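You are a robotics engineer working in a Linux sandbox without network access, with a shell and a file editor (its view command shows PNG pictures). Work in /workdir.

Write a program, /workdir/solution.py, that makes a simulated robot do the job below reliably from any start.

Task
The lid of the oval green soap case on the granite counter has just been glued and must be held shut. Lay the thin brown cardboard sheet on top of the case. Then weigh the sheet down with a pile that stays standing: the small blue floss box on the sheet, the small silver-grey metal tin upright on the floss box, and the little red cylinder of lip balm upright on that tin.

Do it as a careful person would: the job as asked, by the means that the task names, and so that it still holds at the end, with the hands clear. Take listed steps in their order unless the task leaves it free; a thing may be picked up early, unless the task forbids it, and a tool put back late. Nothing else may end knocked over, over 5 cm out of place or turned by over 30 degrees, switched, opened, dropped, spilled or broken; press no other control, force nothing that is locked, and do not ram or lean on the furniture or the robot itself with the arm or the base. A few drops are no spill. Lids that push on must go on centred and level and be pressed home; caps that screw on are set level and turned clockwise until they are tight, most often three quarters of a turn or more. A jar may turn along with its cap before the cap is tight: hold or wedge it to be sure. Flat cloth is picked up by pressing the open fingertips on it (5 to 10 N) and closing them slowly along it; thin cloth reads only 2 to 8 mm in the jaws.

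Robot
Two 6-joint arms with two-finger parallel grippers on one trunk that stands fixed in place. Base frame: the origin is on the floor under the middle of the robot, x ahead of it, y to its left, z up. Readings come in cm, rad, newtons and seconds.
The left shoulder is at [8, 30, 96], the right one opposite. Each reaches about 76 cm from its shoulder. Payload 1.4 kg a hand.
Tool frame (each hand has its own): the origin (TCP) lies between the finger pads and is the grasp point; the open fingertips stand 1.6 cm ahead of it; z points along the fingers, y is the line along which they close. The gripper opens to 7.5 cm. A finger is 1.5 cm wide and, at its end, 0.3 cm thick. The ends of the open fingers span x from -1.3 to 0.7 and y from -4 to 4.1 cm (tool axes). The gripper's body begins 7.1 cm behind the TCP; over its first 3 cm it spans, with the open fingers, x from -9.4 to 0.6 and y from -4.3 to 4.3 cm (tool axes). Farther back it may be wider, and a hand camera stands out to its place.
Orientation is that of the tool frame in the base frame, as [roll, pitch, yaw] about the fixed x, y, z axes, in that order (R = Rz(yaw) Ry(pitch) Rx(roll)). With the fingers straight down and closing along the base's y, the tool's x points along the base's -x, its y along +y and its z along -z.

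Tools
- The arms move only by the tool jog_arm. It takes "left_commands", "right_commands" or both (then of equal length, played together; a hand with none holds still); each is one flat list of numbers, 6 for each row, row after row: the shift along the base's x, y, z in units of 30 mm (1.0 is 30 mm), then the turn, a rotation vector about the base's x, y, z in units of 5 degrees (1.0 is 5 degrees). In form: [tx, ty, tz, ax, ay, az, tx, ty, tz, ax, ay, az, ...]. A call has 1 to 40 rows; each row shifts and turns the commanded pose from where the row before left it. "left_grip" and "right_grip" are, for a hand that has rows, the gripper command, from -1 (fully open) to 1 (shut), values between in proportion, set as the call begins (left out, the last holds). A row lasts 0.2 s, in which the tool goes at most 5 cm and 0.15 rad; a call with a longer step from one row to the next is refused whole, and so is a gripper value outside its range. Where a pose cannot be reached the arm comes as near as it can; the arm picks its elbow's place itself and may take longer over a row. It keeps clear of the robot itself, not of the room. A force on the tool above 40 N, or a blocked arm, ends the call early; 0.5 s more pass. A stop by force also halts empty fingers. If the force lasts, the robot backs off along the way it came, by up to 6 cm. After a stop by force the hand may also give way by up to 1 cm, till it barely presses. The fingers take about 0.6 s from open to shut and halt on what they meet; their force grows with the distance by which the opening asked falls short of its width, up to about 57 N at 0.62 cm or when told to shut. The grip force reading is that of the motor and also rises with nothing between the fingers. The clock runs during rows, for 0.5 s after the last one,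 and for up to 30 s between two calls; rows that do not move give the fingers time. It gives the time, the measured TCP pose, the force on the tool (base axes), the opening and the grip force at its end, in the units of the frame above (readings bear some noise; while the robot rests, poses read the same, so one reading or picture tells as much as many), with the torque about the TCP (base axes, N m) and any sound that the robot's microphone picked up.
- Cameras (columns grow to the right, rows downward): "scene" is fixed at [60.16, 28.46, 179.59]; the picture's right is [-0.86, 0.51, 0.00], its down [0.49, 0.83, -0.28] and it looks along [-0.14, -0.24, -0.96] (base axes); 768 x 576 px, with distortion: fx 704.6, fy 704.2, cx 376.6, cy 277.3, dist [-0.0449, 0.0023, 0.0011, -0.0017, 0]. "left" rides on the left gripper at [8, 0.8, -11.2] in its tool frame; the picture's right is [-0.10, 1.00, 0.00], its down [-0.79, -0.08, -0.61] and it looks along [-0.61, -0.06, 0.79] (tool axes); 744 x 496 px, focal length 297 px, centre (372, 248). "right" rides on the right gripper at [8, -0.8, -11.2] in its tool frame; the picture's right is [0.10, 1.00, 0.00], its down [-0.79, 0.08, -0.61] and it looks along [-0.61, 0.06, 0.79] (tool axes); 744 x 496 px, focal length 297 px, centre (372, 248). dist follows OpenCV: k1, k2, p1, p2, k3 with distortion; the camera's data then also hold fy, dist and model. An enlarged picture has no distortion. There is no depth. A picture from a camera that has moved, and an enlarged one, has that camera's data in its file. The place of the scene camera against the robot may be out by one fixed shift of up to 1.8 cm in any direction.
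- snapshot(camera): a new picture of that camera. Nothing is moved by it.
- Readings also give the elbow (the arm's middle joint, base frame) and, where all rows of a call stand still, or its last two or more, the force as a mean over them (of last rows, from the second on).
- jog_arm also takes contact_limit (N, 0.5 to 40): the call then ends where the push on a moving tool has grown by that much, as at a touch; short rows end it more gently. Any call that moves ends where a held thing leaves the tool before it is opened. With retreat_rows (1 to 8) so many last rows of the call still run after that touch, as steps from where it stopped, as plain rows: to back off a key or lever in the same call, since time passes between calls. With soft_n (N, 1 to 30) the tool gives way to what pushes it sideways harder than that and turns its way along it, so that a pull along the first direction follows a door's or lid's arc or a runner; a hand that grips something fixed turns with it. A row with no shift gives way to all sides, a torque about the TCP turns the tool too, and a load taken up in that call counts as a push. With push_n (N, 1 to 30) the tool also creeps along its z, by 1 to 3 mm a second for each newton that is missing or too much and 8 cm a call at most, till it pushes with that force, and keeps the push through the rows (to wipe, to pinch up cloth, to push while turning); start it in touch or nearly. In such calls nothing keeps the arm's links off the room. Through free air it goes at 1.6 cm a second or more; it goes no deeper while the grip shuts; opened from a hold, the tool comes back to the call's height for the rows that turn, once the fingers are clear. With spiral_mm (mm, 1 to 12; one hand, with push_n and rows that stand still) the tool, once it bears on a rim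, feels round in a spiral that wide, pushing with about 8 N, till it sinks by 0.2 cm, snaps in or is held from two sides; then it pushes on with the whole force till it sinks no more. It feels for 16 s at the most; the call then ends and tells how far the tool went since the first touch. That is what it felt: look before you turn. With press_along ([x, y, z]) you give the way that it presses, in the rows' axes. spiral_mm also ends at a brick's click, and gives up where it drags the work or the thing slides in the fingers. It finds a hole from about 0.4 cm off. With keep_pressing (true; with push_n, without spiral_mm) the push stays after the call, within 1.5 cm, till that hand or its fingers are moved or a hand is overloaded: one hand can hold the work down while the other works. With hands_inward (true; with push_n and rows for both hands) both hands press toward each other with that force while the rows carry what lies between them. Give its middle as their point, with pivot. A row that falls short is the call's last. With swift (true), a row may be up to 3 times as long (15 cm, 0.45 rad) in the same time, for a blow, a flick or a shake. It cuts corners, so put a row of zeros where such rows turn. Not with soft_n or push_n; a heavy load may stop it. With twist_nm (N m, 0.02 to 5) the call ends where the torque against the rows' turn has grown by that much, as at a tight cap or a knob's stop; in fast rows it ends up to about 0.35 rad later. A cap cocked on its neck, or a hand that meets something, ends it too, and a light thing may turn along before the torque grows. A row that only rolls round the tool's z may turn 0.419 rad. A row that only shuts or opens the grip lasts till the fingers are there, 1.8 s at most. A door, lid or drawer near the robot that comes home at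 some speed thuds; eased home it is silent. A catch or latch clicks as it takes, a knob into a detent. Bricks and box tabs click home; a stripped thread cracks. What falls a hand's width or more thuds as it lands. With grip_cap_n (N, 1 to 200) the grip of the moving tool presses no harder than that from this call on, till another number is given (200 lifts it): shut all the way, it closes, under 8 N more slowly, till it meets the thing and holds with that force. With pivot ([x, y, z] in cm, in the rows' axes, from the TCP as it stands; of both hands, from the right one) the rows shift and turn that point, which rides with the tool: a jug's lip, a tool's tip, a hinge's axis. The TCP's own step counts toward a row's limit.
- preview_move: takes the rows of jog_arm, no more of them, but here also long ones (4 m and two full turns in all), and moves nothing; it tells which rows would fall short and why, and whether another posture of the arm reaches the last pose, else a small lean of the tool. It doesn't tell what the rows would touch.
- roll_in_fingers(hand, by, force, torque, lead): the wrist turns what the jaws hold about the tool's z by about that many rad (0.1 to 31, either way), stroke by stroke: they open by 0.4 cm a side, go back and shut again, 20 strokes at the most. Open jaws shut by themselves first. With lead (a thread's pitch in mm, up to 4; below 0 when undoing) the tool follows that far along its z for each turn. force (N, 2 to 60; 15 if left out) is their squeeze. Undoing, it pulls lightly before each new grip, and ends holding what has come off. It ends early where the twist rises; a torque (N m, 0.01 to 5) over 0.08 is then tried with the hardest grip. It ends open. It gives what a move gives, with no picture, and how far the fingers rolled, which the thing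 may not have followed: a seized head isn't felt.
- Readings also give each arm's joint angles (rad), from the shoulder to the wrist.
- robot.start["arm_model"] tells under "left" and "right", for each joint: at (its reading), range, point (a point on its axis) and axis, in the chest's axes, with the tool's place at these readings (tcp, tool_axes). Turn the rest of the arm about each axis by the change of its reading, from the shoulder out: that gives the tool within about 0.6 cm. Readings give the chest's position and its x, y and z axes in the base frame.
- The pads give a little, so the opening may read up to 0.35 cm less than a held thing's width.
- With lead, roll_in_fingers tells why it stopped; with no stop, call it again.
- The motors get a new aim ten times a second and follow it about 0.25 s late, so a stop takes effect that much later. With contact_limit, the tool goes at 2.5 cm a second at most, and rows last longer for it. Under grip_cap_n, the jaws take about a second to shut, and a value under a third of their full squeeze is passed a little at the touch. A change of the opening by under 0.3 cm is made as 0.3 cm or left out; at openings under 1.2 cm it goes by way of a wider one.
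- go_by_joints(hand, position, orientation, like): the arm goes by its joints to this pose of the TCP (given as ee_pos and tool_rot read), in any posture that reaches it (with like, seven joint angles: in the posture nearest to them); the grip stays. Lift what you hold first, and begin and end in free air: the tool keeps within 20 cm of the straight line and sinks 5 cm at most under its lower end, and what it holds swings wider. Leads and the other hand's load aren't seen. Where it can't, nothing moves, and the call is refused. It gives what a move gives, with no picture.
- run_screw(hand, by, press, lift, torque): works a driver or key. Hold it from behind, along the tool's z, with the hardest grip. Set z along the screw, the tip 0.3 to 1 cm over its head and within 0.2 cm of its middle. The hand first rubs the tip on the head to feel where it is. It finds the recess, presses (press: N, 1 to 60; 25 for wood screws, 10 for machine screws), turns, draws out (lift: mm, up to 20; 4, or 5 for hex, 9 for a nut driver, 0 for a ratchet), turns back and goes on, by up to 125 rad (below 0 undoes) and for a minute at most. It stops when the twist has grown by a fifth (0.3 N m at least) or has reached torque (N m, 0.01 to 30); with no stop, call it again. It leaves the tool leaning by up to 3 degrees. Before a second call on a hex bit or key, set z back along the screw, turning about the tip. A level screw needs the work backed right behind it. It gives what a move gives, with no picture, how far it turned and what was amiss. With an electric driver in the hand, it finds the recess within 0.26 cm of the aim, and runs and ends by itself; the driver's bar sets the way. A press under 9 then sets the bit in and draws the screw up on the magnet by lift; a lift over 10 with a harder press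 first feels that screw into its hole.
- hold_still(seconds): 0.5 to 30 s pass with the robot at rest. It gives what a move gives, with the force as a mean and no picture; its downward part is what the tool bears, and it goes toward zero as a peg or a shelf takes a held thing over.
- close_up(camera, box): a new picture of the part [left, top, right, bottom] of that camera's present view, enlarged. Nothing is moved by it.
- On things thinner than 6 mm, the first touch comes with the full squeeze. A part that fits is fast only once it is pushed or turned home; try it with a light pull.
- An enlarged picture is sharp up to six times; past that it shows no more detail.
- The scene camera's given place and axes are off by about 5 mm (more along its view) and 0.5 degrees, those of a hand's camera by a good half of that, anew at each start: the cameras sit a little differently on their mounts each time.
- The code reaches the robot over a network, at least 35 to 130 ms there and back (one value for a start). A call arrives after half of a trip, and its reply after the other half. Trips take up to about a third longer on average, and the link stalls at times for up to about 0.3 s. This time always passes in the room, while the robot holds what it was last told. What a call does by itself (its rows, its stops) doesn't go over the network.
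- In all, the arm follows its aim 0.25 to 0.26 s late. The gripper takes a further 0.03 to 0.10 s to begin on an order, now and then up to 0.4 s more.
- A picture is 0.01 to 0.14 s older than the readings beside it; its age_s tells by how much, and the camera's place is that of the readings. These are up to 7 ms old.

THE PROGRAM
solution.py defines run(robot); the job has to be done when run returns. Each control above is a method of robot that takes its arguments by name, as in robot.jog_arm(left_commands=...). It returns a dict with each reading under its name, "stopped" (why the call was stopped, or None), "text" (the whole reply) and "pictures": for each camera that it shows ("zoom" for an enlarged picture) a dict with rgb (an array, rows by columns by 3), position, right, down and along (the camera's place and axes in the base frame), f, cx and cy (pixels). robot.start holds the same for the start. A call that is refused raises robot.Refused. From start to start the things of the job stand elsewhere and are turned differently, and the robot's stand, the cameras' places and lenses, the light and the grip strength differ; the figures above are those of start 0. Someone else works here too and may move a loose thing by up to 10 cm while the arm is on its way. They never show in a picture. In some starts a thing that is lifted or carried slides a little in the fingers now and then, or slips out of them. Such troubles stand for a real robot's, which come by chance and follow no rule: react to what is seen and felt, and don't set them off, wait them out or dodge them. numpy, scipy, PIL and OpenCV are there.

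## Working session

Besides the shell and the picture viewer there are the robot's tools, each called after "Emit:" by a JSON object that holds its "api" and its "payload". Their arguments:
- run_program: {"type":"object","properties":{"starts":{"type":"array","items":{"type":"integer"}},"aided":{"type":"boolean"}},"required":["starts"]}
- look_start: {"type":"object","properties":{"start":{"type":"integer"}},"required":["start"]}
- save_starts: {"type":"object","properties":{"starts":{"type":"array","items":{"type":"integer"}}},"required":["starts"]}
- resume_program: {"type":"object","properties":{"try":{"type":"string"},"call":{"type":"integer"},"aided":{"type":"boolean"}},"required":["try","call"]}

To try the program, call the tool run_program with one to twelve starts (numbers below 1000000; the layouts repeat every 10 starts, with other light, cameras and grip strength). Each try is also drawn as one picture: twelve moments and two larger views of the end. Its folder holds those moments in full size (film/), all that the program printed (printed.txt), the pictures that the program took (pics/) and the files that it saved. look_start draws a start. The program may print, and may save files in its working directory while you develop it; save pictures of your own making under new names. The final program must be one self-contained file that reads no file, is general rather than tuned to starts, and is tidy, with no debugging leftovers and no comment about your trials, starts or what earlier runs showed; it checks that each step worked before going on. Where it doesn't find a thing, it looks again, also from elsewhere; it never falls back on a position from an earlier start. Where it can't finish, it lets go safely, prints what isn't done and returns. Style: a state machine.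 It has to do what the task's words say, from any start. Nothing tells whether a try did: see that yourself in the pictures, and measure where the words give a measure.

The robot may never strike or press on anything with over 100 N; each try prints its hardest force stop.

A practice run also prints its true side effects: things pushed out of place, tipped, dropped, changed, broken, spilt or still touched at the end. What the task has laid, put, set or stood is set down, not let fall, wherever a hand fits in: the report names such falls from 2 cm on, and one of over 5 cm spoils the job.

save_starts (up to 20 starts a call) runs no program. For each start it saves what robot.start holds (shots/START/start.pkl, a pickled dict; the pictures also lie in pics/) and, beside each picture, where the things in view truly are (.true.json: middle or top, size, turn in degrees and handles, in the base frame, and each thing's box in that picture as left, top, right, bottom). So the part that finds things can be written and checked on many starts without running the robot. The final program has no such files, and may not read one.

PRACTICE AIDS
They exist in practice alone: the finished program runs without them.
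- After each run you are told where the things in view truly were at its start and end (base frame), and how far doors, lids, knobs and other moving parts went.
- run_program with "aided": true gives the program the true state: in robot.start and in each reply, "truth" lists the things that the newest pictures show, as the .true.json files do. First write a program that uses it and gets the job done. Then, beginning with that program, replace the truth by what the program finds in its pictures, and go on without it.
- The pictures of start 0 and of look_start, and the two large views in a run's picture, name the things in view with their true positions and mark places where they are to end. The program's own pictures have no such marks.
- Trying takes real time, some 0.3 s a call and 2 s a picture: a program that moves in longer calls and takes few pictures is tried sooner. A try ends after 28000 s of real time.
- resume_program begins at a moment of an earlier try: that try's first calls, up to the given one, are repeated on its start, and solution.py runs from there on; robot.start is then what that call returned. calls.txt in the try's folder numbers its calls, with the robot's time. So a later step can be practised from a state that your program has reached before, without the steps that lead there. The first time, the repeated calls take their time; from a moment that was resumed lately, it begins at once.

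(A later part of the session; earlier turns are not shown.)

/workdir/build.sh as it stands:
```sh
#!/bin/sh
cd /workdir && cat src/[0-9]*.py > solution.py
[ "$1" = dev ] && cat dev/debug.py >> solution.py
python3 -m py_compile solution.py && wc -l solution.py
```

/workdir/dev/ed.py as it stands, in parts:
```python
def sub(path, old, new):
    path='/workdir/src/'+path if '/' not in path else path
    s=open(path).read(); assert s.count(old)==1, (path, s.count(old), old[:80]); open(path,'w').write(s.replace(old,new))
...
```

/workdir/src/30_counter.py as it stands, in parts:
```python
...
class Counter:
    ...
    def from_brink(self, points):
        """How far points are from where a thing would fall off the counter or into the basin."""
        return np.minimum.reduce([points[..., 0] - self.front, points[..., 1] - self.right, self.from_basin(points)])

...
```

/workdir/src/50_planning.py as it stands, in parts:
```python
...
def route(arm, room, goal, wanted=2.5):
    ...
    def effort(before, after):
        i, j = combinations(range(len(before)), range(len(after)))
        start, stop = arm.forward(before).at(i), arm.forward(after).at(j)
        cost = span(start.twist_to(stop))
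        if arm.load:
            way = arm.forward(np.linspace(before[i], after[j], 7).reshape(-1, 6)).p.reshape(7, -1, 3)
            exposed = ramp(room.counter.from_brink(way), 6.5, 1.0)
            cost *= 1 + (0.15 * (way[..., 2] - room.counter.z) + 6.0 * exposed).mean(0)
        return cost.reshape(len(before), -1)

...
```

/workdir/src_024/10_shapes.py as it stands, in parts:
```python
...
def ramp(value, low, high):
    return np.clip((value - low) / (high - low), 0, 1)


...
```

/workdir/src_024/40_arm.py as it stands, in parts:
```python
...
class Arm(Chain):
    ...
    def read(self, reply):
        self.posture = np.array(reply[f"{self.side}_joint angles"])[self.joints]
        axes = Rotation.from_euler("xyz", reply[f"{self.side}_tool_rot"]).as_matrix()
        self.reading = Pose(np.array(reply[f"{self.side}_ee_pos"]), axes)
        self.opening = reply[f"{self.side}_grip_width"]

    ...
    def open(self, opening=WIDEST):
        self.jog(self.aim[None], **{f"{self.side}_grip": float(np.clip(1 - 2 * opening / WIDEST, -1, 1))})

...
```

```bash
cd /workdir && cat src/60_job.py
```

```text
# ---------------------------------------------------------------- the scene camera

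class Overhead:
    """The scene camera: whole pictures, close-ups, and the search for things in them."""

    def __init__(self, robot, arms):
        self.robot, self.arms = robot, arms
        self.gains = white_gains(robot.start["pictures"]["scene"])
        self.whole = self.mapped = View(robot.start["pictures"]["scene"], self.gains)

    def look(self):
        self.whole = View(self.robot.snapshot(camera="scene")["pictures"]["scene"], self.gains)
        return self.whole

    def zoom(self, low, high):
        """A close-up that takes in the pixels from `low` to `high`."""
        size = np.array(self.whole.size)
        box = size * np.clip(np.max((high - low + 16) / size), 0.4, 1)
        corner = np.clip((low + high - box) / 2, 0, size - box)
        reply = self.robot.close_up(camera="scene", box=np.r_[corner, corner + box].astype(int).tolist())
        return View(reply["pictures"]["zoom"], self.gains)

    def close_up(self, thing, pose):
        pixels = self.whole.project(pose(thing.solid.corners))
        return self.zoom(pixels.min(0) - 10, pixels.max(0) + 10)

    def blockers(self, room, thing):
        return room.solids([thing]) + [part for arm in self.arms for part in arm.bulk() + arm.held()]

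    def glance(self, room, thing):
        """The fit, in the last whole picture, of a thing at its known place."""
        return fit_resting(self.whole, thing, room.poses[thing], self.blockers(room, thing))

    def check(self, room, thing):
        """The fit, in a new close-up, of a thing at its known place."""
        pose = room.poses[thing]
        return fit_resting(self.close_up(thing, pose), thing, pose, self.blockers(room, thing))

    def lookalike(self, room, thing, pose):
        """Much else is as grey as the tin: it hasn't come to a new place if that looks as it did when it was mapped."""
        first = room.counter.identified.get(thing)
        if thing is not TIN or first is None or np.linalg.norm(pose(thing.solid.middle) - first.mean(0)) < 4:
            return False
        pixels = self.whole.project(spread(self.whole, patches(self.whole, thing, pose)[-1][0], pose))[None]
        return np.median(np.abs(sample(self.whole.smooth, pixels) - sample(self.mapped.smooth, pixels)).max(-1)) < 18

    def search(self, room, thing, rise=0.0):
        """The pose of a thing, wherever and however it rests, or None."""
        blockers, view, found = self.blockers(room, thing), None, []
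        roughs = search(self.whole, thing, room.spots(thing), blockers)
        for rough in [fit for fit in roughs if not self.lookalike(room, thing, fit.pose)][:5]:
            if view is None or not view.shows(view.project(rough.pose(thing.solid.corners))).all():
                if found:
                    continue
                view = self.close_up(thing, rough.pose)
            fits = [fit_resting(view, thing, rough.pose, blockers, rise)]
            for _ in range(2 if thing is SHEET and CASE in room.poses else 0):
                fits.append(fit_resting(view, thing, room.leaning(fits[-1].pose), blockers))
            found += [fit for fit in fits if fit.good]
        return max(found, key=lambda fit: likeness(view, thing, fit)).pose if found else None

    def map_room(self):
        """Map the counter from close-ups. Its height follows from how large the sheet, or else the case, looks."""
        self.mapped = self.look()
        room = Room(Counter([self.mapped], COUNTER_HEIGHT, (28, -25), (100, 70)))
        for gauge in (SHEET, CASE):
            pose = self.search(room, gauge, rise=1.5)
            if pose:
                break
        else:
            raise Trouble("neither the cardboard sheet nor the soap case is to be seen")
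        rough = room.counter
        xs, ys = combinations((rough.front, rough.front + 40), (rough.right, rough.left))
        pixels = self.whole.project(np.c_[xs, ys, np.full(4, rough.z)])
        low, high = np.maximum(pixels.min(0), 0), np.minimum(pixels.max(0), self.whole.size)
        half = (high - low) / 2
        tiles = [self.zoom(low + half * k, low + half * k + half) for k in np.array([(0, 0), (0, 1), (1, 0), (1, 1)])]
        room = Room(Counter([self.whole] + tiles, pose.p[2], (rough.front - 10, rough.right - 10), (100, 70)))
        room.poses[gauge] = pose
        room.counter.fit_edges(self.whole, room.poses.items())
        room.counter.identify(self.whole, gauge, pose)
        return room


# ---------------------------------------------------------------- the job

SQUEEZE = 16.0
PRESS = 1.5
MOST_DEAD_ENDS = 3
MOST_SETBACKS = 12
MOST_STEPS = 200


def slid(seat, other, tolerance):
    change = seat.twist_to(other)
    return np.linalg.norm(change[:3]) > tolerance or np.linalg.norm(change[3:]) > 6 * DEG


class State(Enum):
    UNFOLD = auto()
    MAP = auto()
    CALIBRATE = auto()
    SURVEY = auto()
    SEARCH = auto()
    PLAN = auto()
    REACH = auto()
    DRAG = auto()
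    GRASP = auto()
    CARRY = auto()
    ALIGN = auto()
    SET_DOWN = auto()
    RELEASE = auto()
    RECOVER = auto()
    GIVE_UP = auto()
    DONE = auto()


class Job:
    """The state machine. Each state is the method of that name, which returns the next state or raises Trouble."""

    def __init__(self, robot):
        self.robot = robot
        self.arms = [Arm(robot, side) for side in ("left", "right")]
        self.arms[0].other, self.arms[1].other = self.arms[::-1]
        self.overhead = Overhead(robot, self.arms)
        self.room = self.source = self.landing = None
        self.task, self.restart = NO_PLAN, State.UNFOLD
        self.screened, self.last_seen = set(), {}
        self.steps = self.setbacks = self.detours = self.dead_ends = 0

    def run(self):
        state = State.UNFOLD
        while state is not State.DONE:
            self.steps += 1
            if self.steps > MOST_STEPS or self.setbacks == MOST_SETBACKS:
                state = State.GIVE_UP
            try:
                state = getattr(self, state.name.lower())()
            except (Trouble, self.robot.Refused) as trouble:
                print(f"{state.name}: {trouble}")
                self.setbacks += 1
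                state = State.RECOVER

    def dead_end(self, reason):
        """Look at everything again, or give up if that hasn't helped before."""
        print(reason)
        self.dead_ends += 1
        return State.SURVEY if self.dead_ends < MOST_DEAD_ENDS else State.GIVE_UP

    # ---- moving

    def way_to(self, arm, goal, exact=True):
        """Postures that bring the tool through free air to a pose, or, if that need not be exact, near it."""
        postures, slack = arm.solve(goal.at(None), arm.facing(goal.at(None)))
        if exact and slack[0] < 0:
            raise Trouble(f"the {arm.side} arm can't reach there")
        return route(arm, self.room, postures[0])

    def haul(self, goal):
        """Take the load to a tool pose, with a look after each short leg. Stop early if it has slid."""
        arm, seat = self.task.arm, self.task.arm.load[1]
        way = arm.trace(self.way_to(arm, goal, exact=False), 1.0)
        for leg in np.array_split(way[1:], 1 + len(way) // 13):
            arm.follow(np.r_[[arm.posture], leg], 1.5)
            self.watch(self.check_load())
            if slid(seat, arm.load[1], 0.5):
                return False
        return True

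    def put_back(self):
        """Set the load down by feel: where it came from or, with no way there, on the counter below it."""
        arm, counter = self.task.arm, self.room.counter
        with suppress(Trouble):
            if self.carry() is State.CARRY:
                return
        middle = (arm.pose @ arm.load[1])(self.task.thing.solid.middle)
        if counter.on_top(middle, 0.0) and counter.from_basin(middle) > 0 and not arm.empty:
            if arm.lower(arm.pose.shifted(-(HOVER + 2) * UP)):
                self.release()

    def park(self, arm):
        """Take an empty hand away, by a wide berth while the place of something isn't known."""
        if arm.empty and not arm.parked:
            arm.follow(route(arm, self.room, arm.rest_posture, 6.0 if self.missing() else 2.5), 2.5)

    def lookouts(self, arm):
        """Postures, high over the counter's front, from which a hand's camera sees much of the granite."""
        counter, side = self.room.counter, np.sign(arm.shoulder[1])
        xs, ys, swings, pitches, rolls = combinations((-6, 0, 6), (4, 12, 20, 30, 40), (-20, 0, 20), (35, 55),
                                                      (-40, 0, 40, 90 * side))
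        places = np.c_[counter.front + xs, counter.right + ys, np.full(len(xs), counter.z + 17)]
        tools = aimed(places, heading(places - arm.shoulder) + swings * DEG, pitches * DEG, rolls * DEG)
        postures, slack = arm.solve(tools, arm.facing(tools))
        clear = arm.clearance(self.room, tools, arm.skin(WIDEST)).min(1)
        granite = counter.grid(25)[counter.granite[::25, ::25] > 0]
        seen = (tools @ arm.mount).inverse()(granite)
        x, y, depth = np.moveaxis(seen, -1, 0)
        shown = ((np.abs(x) < 1.1 * depth) & (-y < 0.75 * depth) & (y < 0.1 * depth) & (depth < 45)).sum(1)
        return postures[(slack > 0.15) & (clear > 4.5) & (shown > 50) & (arm.misgivings(tools) < 0.1)]

    def look_from(self, arm, posture):
        arm.follow(route(arm, self.room, posture, wanted=4.5), 2.5)
        return self.look(arm)

    # ---- seeing

    def look(self, arm):
        """A picture from a hand, whose true pose is learnt from it where it shows the granite."""
        view = arm.look()
        arm.locate(view, self.room.counter, self.room.solids())
        return view

    def missing(self):
        held = [arm.load[0] for arm in self.arms if arm.load]
        return [thing for thing in PILE if thing not in self.room.poses and thing not in held]

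    def note(self, thing, pose):
        """Take down where a thing is, or that this isn't known. Only a clear view is kept to tell its ends apart."""
        if pose:
            pose = thing.fallen_from(self.last_seen.get(thing, pose), pose)
            if all(arm.parked for arm in self.arms):
                self.last_seen[thing] = pose
            if thing not in self.room.counter.identified:
                self.room.counter.identify(self.overhead.whole, thing, pose)
        self.room = self.room.having(thing, pose)

    def find_things(self):
        """Check the known places from the top down, and search for whatever isn't there.

        The sheet is searched for at once, since it may cover the case.
        """
        self.overhead.look()
        self.screened.clear()
        for thing in reversed(PILE):
            if thing in self.room.poses and not self.room.bears(thing):
                fit = self.overhead.check(self.room, thing)
                if fit.good or fit.faint and fit.pose.p[2] > self.room.counter.z + 1:
                    self.note(thing, fit.pose)
                elif fit.visible > 0.5:
                    self.note(thing, None)
            if thing is SHEET and thing in self.missing():
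                self.note(thing, self.overhead.search(self.room, thing))
        for thing in self.missing():
            self.note(thing, self.overhead.search(self.room, thing))

    def blockers(self, arm, view, things=()):
        """What may hide things from a hand's camera."""
        counter = self.room.counter
        edge = [(counter.slab, counter.corner)] if view.pose.p[2] < counter.z + 0.5 else []
        return self.room.solids(things) + arm.jaws() + edge

    def sight(self, arm, view, things):
        """Fit a group of resting things in a hand's view; the fit is that of the first."""
        group = [(thing, self.room.poses[thing]) for thing in things]
        thing, pose = group[0]
        free = freedom((0.4, 0.4, 0.2), (0, 0, 0.03 * (len(things) == 1 and thing.shows_yaw(pose))))
        return fit_outline(group, [view], free, self.blockers(arm, view, things) + arm.held())

    def watch(self, view):
        """The things' fits in the working hand's view and from above, after making sure that none has been moved."""
        self.overhead.look()
        fits = {thing: (self.sight(self.task.arm, view, [thing]), self.overhead.glance(self.room, thing))
                for thing in self.room.poses}
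        for thing in fits.keys() - self.screened:
            if any(fit.gone for fit in fits[thing]) and not any(fit.good for fit in fits[thing]):
                raise Trouble(f"the {thing.name} is no longer where it was")
        return fits

    def aim(self):
        """Correct the planned grip by where the hand's camera sees the thing. Whether any camera sees it."""
        thing = self.task.thing
        near, above = self.watch(self.look(self.task.arm))[thing]
        if near.good and thing is not SHEET:
            self.task = self.task._replace(pick=near.pose @ self.room.poses[thing].inverse() @ self.task.pick)
            self.room.poses[thing] = near.pose
        return near.good or above.good

    def check_load(self):
        """A view from the working hand, by which is seen how its load sits in the fingers by now."""
        arm = self.task.arm
        view, (thing, seat), tool = self.look(arm), arm.load, arm.pose
        if arm.empty:
            raise Trouble(f"the {thing.name} is not in the fingers")
        if thing is SHEET:
            blockers = [part for other in self.arms for part in other.bulk()]
            fit = fit_load(self.overhead.close_up(thing, tool @ seat), thing, tool, seat, blockers)
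        else:
            fit = fit_load(view, thing, tool, seat, self.blockers(arm, view))
        if fit.good:
            arm.load = thing, tool.inverse() @ fit.pose
        return view

    def on_pile(self):
        return self.task.spot[2] > self.room.counter.z + 1

    def target(self):
        """The tool pose, by a new look at the load and the pile, at which the load just rests on its spot."""
        arm, goal = self.task.arm, self.task.goal
        view = self.check_load()
        self.watch(view)
        if self.on_pile() and self.task.thing is not SHEET:
            pile = PILE[:PILE.index(self.task.thing)][:-3:-1]
            fit = self.sight(arm, view, pile)
            if fit.good:
                goal = goal.shifted(fit.pose.p - self.room.poses[pile[0]].p)
        return goal @ arm.load[1].inverse()

    # ---- states

    def unfold(self):
        """Take the arms out of the scene camera's way."""
        for arm in self.arms:
            if arm.pose.p[2] < COUNTER_HEIGHT + 8:
                arm.slide(np.array([-3, 0, 9.5, 0, -10 * DEG, 0]), 2.0)
            arm.follow(np.array([arm.posture, arm.rest_posture]), 2.5)
            arm.find_fingers()
        self.restart = State.MAP
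        return State.MAP

    def map(self):
        self.room = self.overhead.map_room()
        self.find_things()
        self.restart = State.CALIBRATE
        return State.CALIBRATE

    def calibrate(self):
        """Look at the granite from wherever a hand's true pose is least known, till it is known everywhere."""
        for arm in self.arms:
            self.park(arm.other)
            postures = self.lookouts(arm)
            for _ in range(min(9, len(postures) - 1)):
                doubts = arm.doubt(postures)
                if doubts.max() < 0.42:
                    break
                k = np.argmax(doubts + 10 * (np.abs(postures[:, 5]) < 0.5) * (doubts > 2))
                self.look_from(arm, postures[k])
                postures = np.delete(postures, k, 0)
            if not len(postures) or np.median(arm.doubt(postures)) > 0.6:
                raise Trouble(f"the {arm.side} hand can't tell where it is")
        self.room.base = np.mean([arm.errors[:3] for arm in self.arms], axis=0)
        self.restart = State.SURVEY
        return State.SURVEY

    def survey(self):
        for arm in self.arms:
            self.park(arm)
        self.find_things()
        return State.SEARCH if self.missing() else State.PLAN

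    def search(self):
        """Put back any load, and look with the hands' cameras for what the scene camera doesn't show.

        A thing counts as found once two views agree on its place.
        """
        if any(arm.load for arm in self.arms):
            self.task = self.task._replace(spot=self.source)
            return State.CARRY
        sightings = {thing: [] for thing in self.missing()}
        for arm in self.arms:
            for posture in np.random.default_rng(self.steps).permutation(self.lookouts(arm))[:5]:
                view = self.look_from(arm, posture)
                for thing in self.missing():
                    fits = search(view, thing, self.room.spots(thing), self.blockers(arm, view))
                    for fit in [fit for fit in fits if fit.good and fit.edge > 0.55][:1]:
                        middle = fit.pose(thing.solid.middle)
                        if any(np.linalg.norm(middle - other) < 0.8 for other in sightings[thing]):
                            self.note(thing, fit.pose)
                            self.screened.add(thing)
                        sightings[thing].append(middle)
                if not self.missing():
                    self.park(arm)
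                    return State.PLAN
            self.park(arm)
        return self.dead_end("Not to be seen: " + ", ".join(thing.name for thing in self.missing()))

    def plan(self):
        stacked = self.room.stacked()
        if stacked == len(PILE):
            print("The pile stands on the soap case.")
            return State.DONE
        thing, spot = PILE[stacked], self.room.top_of(PILE[stacked - 1])
        if any(arm.load for arm in self.arms):
            self.task = self.task._replace(spot=spot if thing is self.task.thing else self.source)
            return State.CARRY
        cramped = CRAMPED if thing is not SHEET and self.detours < 3 else -np.inf
        self.task = plan_step(self.arms, self.room, thing, spot, PILE[max(stacked, 2):], cramped)
        if self.task is NO_PLAN:
            return self.dead_end(f"No hand can bring the {thing.name} to the pile")
        return State.REACH

    def reach(self):
        """Come before the thing with open fingers, and aim them by the hand's camera."""
        arm = self.task.arm
        arm.open(opening_for(self.task.thing, self.room.poses[self.task.thing]))
        high = backed(self.task.pick)
        high = high.shifted(UP * max(0, self.room.counter.z + 11 - high.p[2]))
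        arm.follow(self.way_to(arm, high, exact=False), 2.5)
        seen = self.aim()
        arm.follow(self.way_to(arm, backed(self.task.pick)), 2.0)
        seen |= self.aim()
        arm.settle(backed(self.task.pick, 0.55), 0.25)
        if not self.aim() and not seen:
            raise Trouble(f"no camera shows the {self.task.thing.name}")
        arm.settle(self.task.pick)
        return State.DRAG if self.task.spot is None else State.GRASP

    def drag(self):
        """Press the fingertips lightly on the sheet and draw it to the counter's edge."""
        arm = self.task.arm
        self.aim()
        if not arm.lower(self.task.pick.shifted(-4 * UP)):
            raise Trouble("the fingertips don't meet the cardboard sheet")
        way = arm.pose.twist_to(self.task.goal @ self.task.seat.inverse())
        arm.slide(np.r_[-PRESS * UP, 0, 0, 0], 0.3)
        arm.slide(way * [1, 1, 0, 0, 0, 1])
        arm.slide(np.r_[PRESS * UP, 0, 0, 0], 0.3)
        arm.settle(arm.pose.shifted(HOVER * UP), 0.6)
        self.note(SHEET, self.task.goal)
        return State.SURVEY

    def grasp(self):
        arm, thing = self.task.arm, self.task.thing
        self.aim()
        arm.settle(self.task.pick)
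        arm.shut(SQUEEZE)
        pose = self.room.poses.pop(thing)
        arm.load = thing, seated(thing, arm.pose.inverse() @ pose)
        self.source = pose(thing.solid.middle) * [1, 1, 0] + self.room.counter.z * UP
        arm.settle(arm.pose.shifted(lift_off(arm, self.room)), 0.6)
        self.check_load()
        return State.CARRY

    def carry(self):
        """Bring the load, as it sits in the fingers by now, over its spot."""
        self.task = plan_landing(self.task, self.room)
        arrived = self.haul((self.task.goal @ self.task.seat.inverse()).shifted(HOVER * UP))
        return State.ALIGN if arrived else State.CARRY

    def align(self):
        """Bring the load level and close over its spot."""
        arm = self.task.arm
        for height in (1.6, 1.0, 1.0, 1.0, 1.0):
            self.landing = self.target()
            if slid(self.task.seat, arm.load[1], 2.0):
                return State.CARRY
            miss = arm.pose.twist_to(self.landing)
            if np.hypot(*miss[:2]) < 0.3 and np.hypot(*miss[3:5]) < 2.5 * DEG and miss[2] > -1.9:
                break
            arm.settle(self.landing.shifted(height * UP), 0.25)
        return State.SET_DOWN

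    def set_down(self):
        """Lower the load till it is seen to touch, or is felt to and is seen to be close."""
        arm = self.task.arm
        for _ in range(2):
            borne = arm.lower(self.landing)
            self.landing = self.target()
            miss = arm.pose.twist_to(self.landing)
            if np.hypot(*miss[:2]) > 0.8 or np.hypot(*miss[3:5]) > 8 * DEG:
                break
            if miss[2] > (-1.0 if borne else -0.45):
                return State.RELEASE
        raise Trouble(f"the {self.task.thing.name} has not come down on its spot")

    def release(self):
        arm = self.task.arm
        thing, seat = arm.load
        pose = self.last_seen[thing] = arm.pose @ seat
        arm.open(arm.opening + 0.8)
        arm.open(opening_for(thing, pose))
        arm.load = None
        self.note(thing, standing(self.task.spot, heading(pose.R[:, 0])) if pose.tilt < 0.3 else pose)
        self.detours += not self.on_pile()
        arm.slide(arm.pose.twist_to(backed(arm.pose)))
        self.look(arm)
        return State.SURVEY

    def recover(self):
        """Back away from whatever went wrong. A load waits over the place that it came from."""
        task, arm = self.task, self.task.arm
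        if not arm or arm.parked:
            return self.restart
        if arm.empty:
            if arm.load:
                self.last_seen[task.thing], arm.load = arm.pose @ arm.load[1], None
            arm.mishaps.append(task.pick)
            arm.open(opening_for(task.thing, task.pick @ task.seat))
            arm.slide(np.r_[UP - 0.7 * STANDOFF * arm.pose.R[:, 2], 0, 0, 0])
            self.find_things()
        else:
            arm.mishaps.append(task.goal @ task.seat.inverse())
            with suppress(Trouble):
                arm.settle(arm.pose.shifted(2 * UP), 0.6)
            self.find_things()
            self.haul(task.pick.shifted(HOVER * UP))
        return self.restart

    def give_up(self):
        """Set down what is held, take the hands away and tell what isn't done."""
        self.task = self.task._replace(spot=self.source)
        for arm in self.arms if self.room else ():
            for _ in range(4):
                with suppress(Trouble, self.robot.Refused):
                    if not arm.empty:
                        self.put_back()
                    self.park(arm)
        print("Not on the pile:", ", ".join(thing.name for thing in PILE[self.room.stacked() if self.room else 1:]))
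        return State.DONE


def run(robot):
    Job(robot).run()
```

```bash
cd /workdir && grep -n "def ramp" -A4 src/*.py && cat src/30_counter.py | sed -n 85,110p && python3 - <<'E'
exec(open('dev/ed.py').read())
sub(P,"exposed = ramp(room.counter.from_brink(way), 6.5, 1.0)","exposed = np.maximum(6.5 - room.counter.from_brink(way), 0)")
sub(P,"+ 6.0 * exposed).mean(0)","+ exposed).mean(0)")
E
./build.sh dev; python3 dev/t48.py
```

```text
src/10_shapes.py:165:def ramp(value, low, high):
src/10_shapes.py-166-    return np.clip((value - low) / (high - low), 0, 1)
src/10_shapes.py-167-
src/10_shapes.py-168-
src/10_shapes.py-169-def is_green(r, g, b):
        return middles[best, :2], radii[best]

    def grid(self, step=1):
        columns, rows = np.meshgrid(*(np.arange(0, n, step) for n in self.cells))
        return np.dstack([self.origin + self.CELL * np.dstack([columns, rows]), np.full(rows.shape, self.z)])

    def on_top(self, points, margin):
        x, y = points[..., 0], points[..., 1]
        return (x > self.front + margin) & (y > self.right + margin) & (y < self.left - margin)

    def from_basin(self, points):
        middle, radius = self.basin
        return np.linalg.norm(points[..., :2] - middle, axis=-1) - radius

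    def from_brink(self, points):
        """How far points are from where a thing would fall off the counter or into the basin."""
        return np.minimum.reduce([points[..., 0] - self.front, points[..., 1] - self.right, self.from_basin(points)])

    def spots(self):
        """Places on the counter, close together, at which something may stand."""
        points = self.grid(8).reshape(-1, 3)
        return points[self.on_top(points, -1.0) & (self.from_basin(points) > 0)]

    def identify(self, view, thing, pose):
        """Whatever stands on the counter is clutter to keep clear of, till it is identified as a thing of the job."""
        self.identified.setdefault(thing, pose(thing.solid.corners))
2000 solution.py
way, <4.5, <2.5, risk, mean low, max low, median clear, min mid clear, time
cardboard sheet 10 [42.6 12.7  3.1  4.3  6.2  9.1  3.4  1.7  0.5] worst clear 1.0
floss box 11 [53.5  8.   0.3  9.   8.6 12.   3.5  2.4  0.6] worst clear 1.9
tin 14 [40.8 10.   0.6  6.2  7.9 10.7  3.3  2.5  0.3] worst clear 2.0
lip balm 10 [36.6  0.   0.   5.6 11.1 18.2  4.   2.8  0.2] worst clear 2.4
```

View /workdir/dev/m.png

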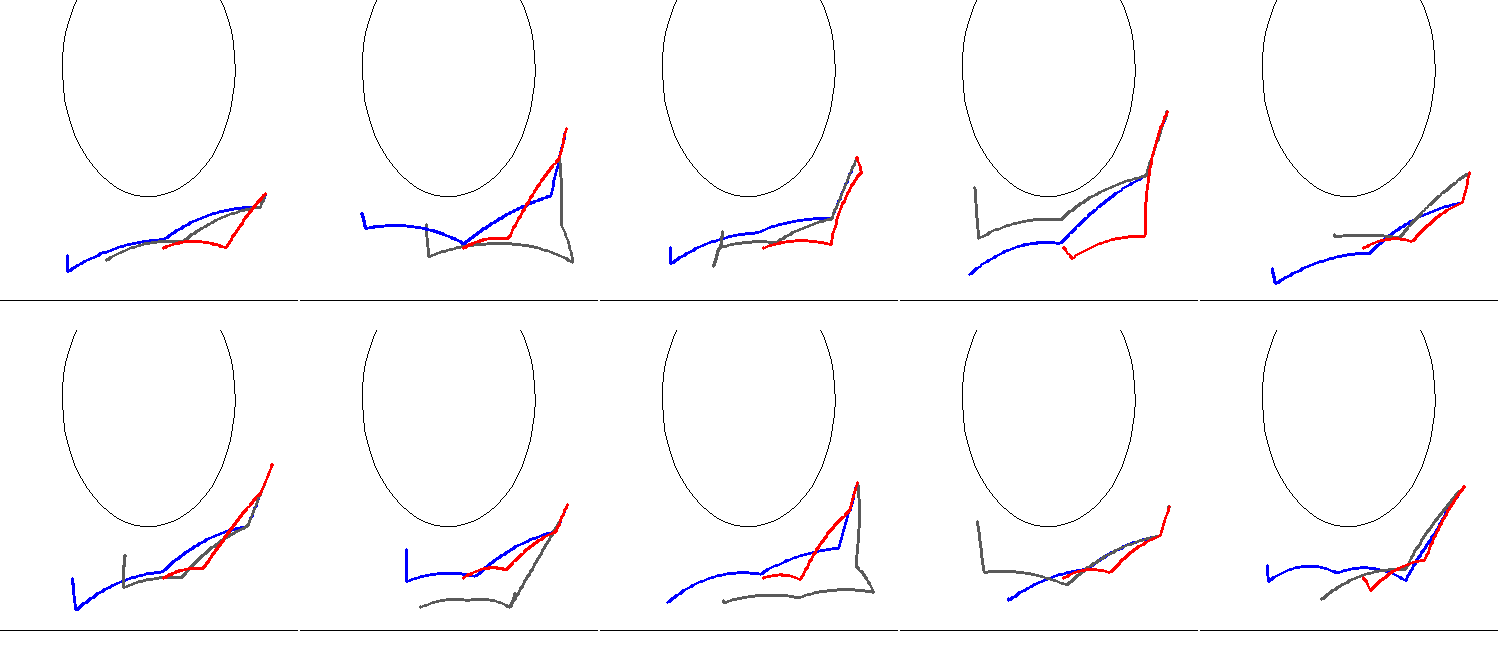

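```bash
cd /workdir && ./build.sh && awk 'length>120' solution.py; md5sum solution.py; wc -l solution.py; python3 -c "import ast;ast.parse(open('solution.py').read())"; python3 -m pyflakes solution.py 2>/dev/null; grep -n "open(\|pickle\|truth\|imwrite" solution.py; mkdir -p src_025 && cp src/* src_025/
```

```text
1905 solution.py
523c46f7b8ceec948c1a4f26c15b9e22  solution.py
1905 solution.py
985:    def open(self, opening=WIDEST):
1786:        arm.open(opening_for(self.task.thing, self.room.poses[self.task.thing]))
1861:        arm.open(arm.opening + 0.8)
1862:        arm.open(opening_for(thing, pose))
1879:            arm.open(opening_for(task.thing, task.pick @ task.seat))
```

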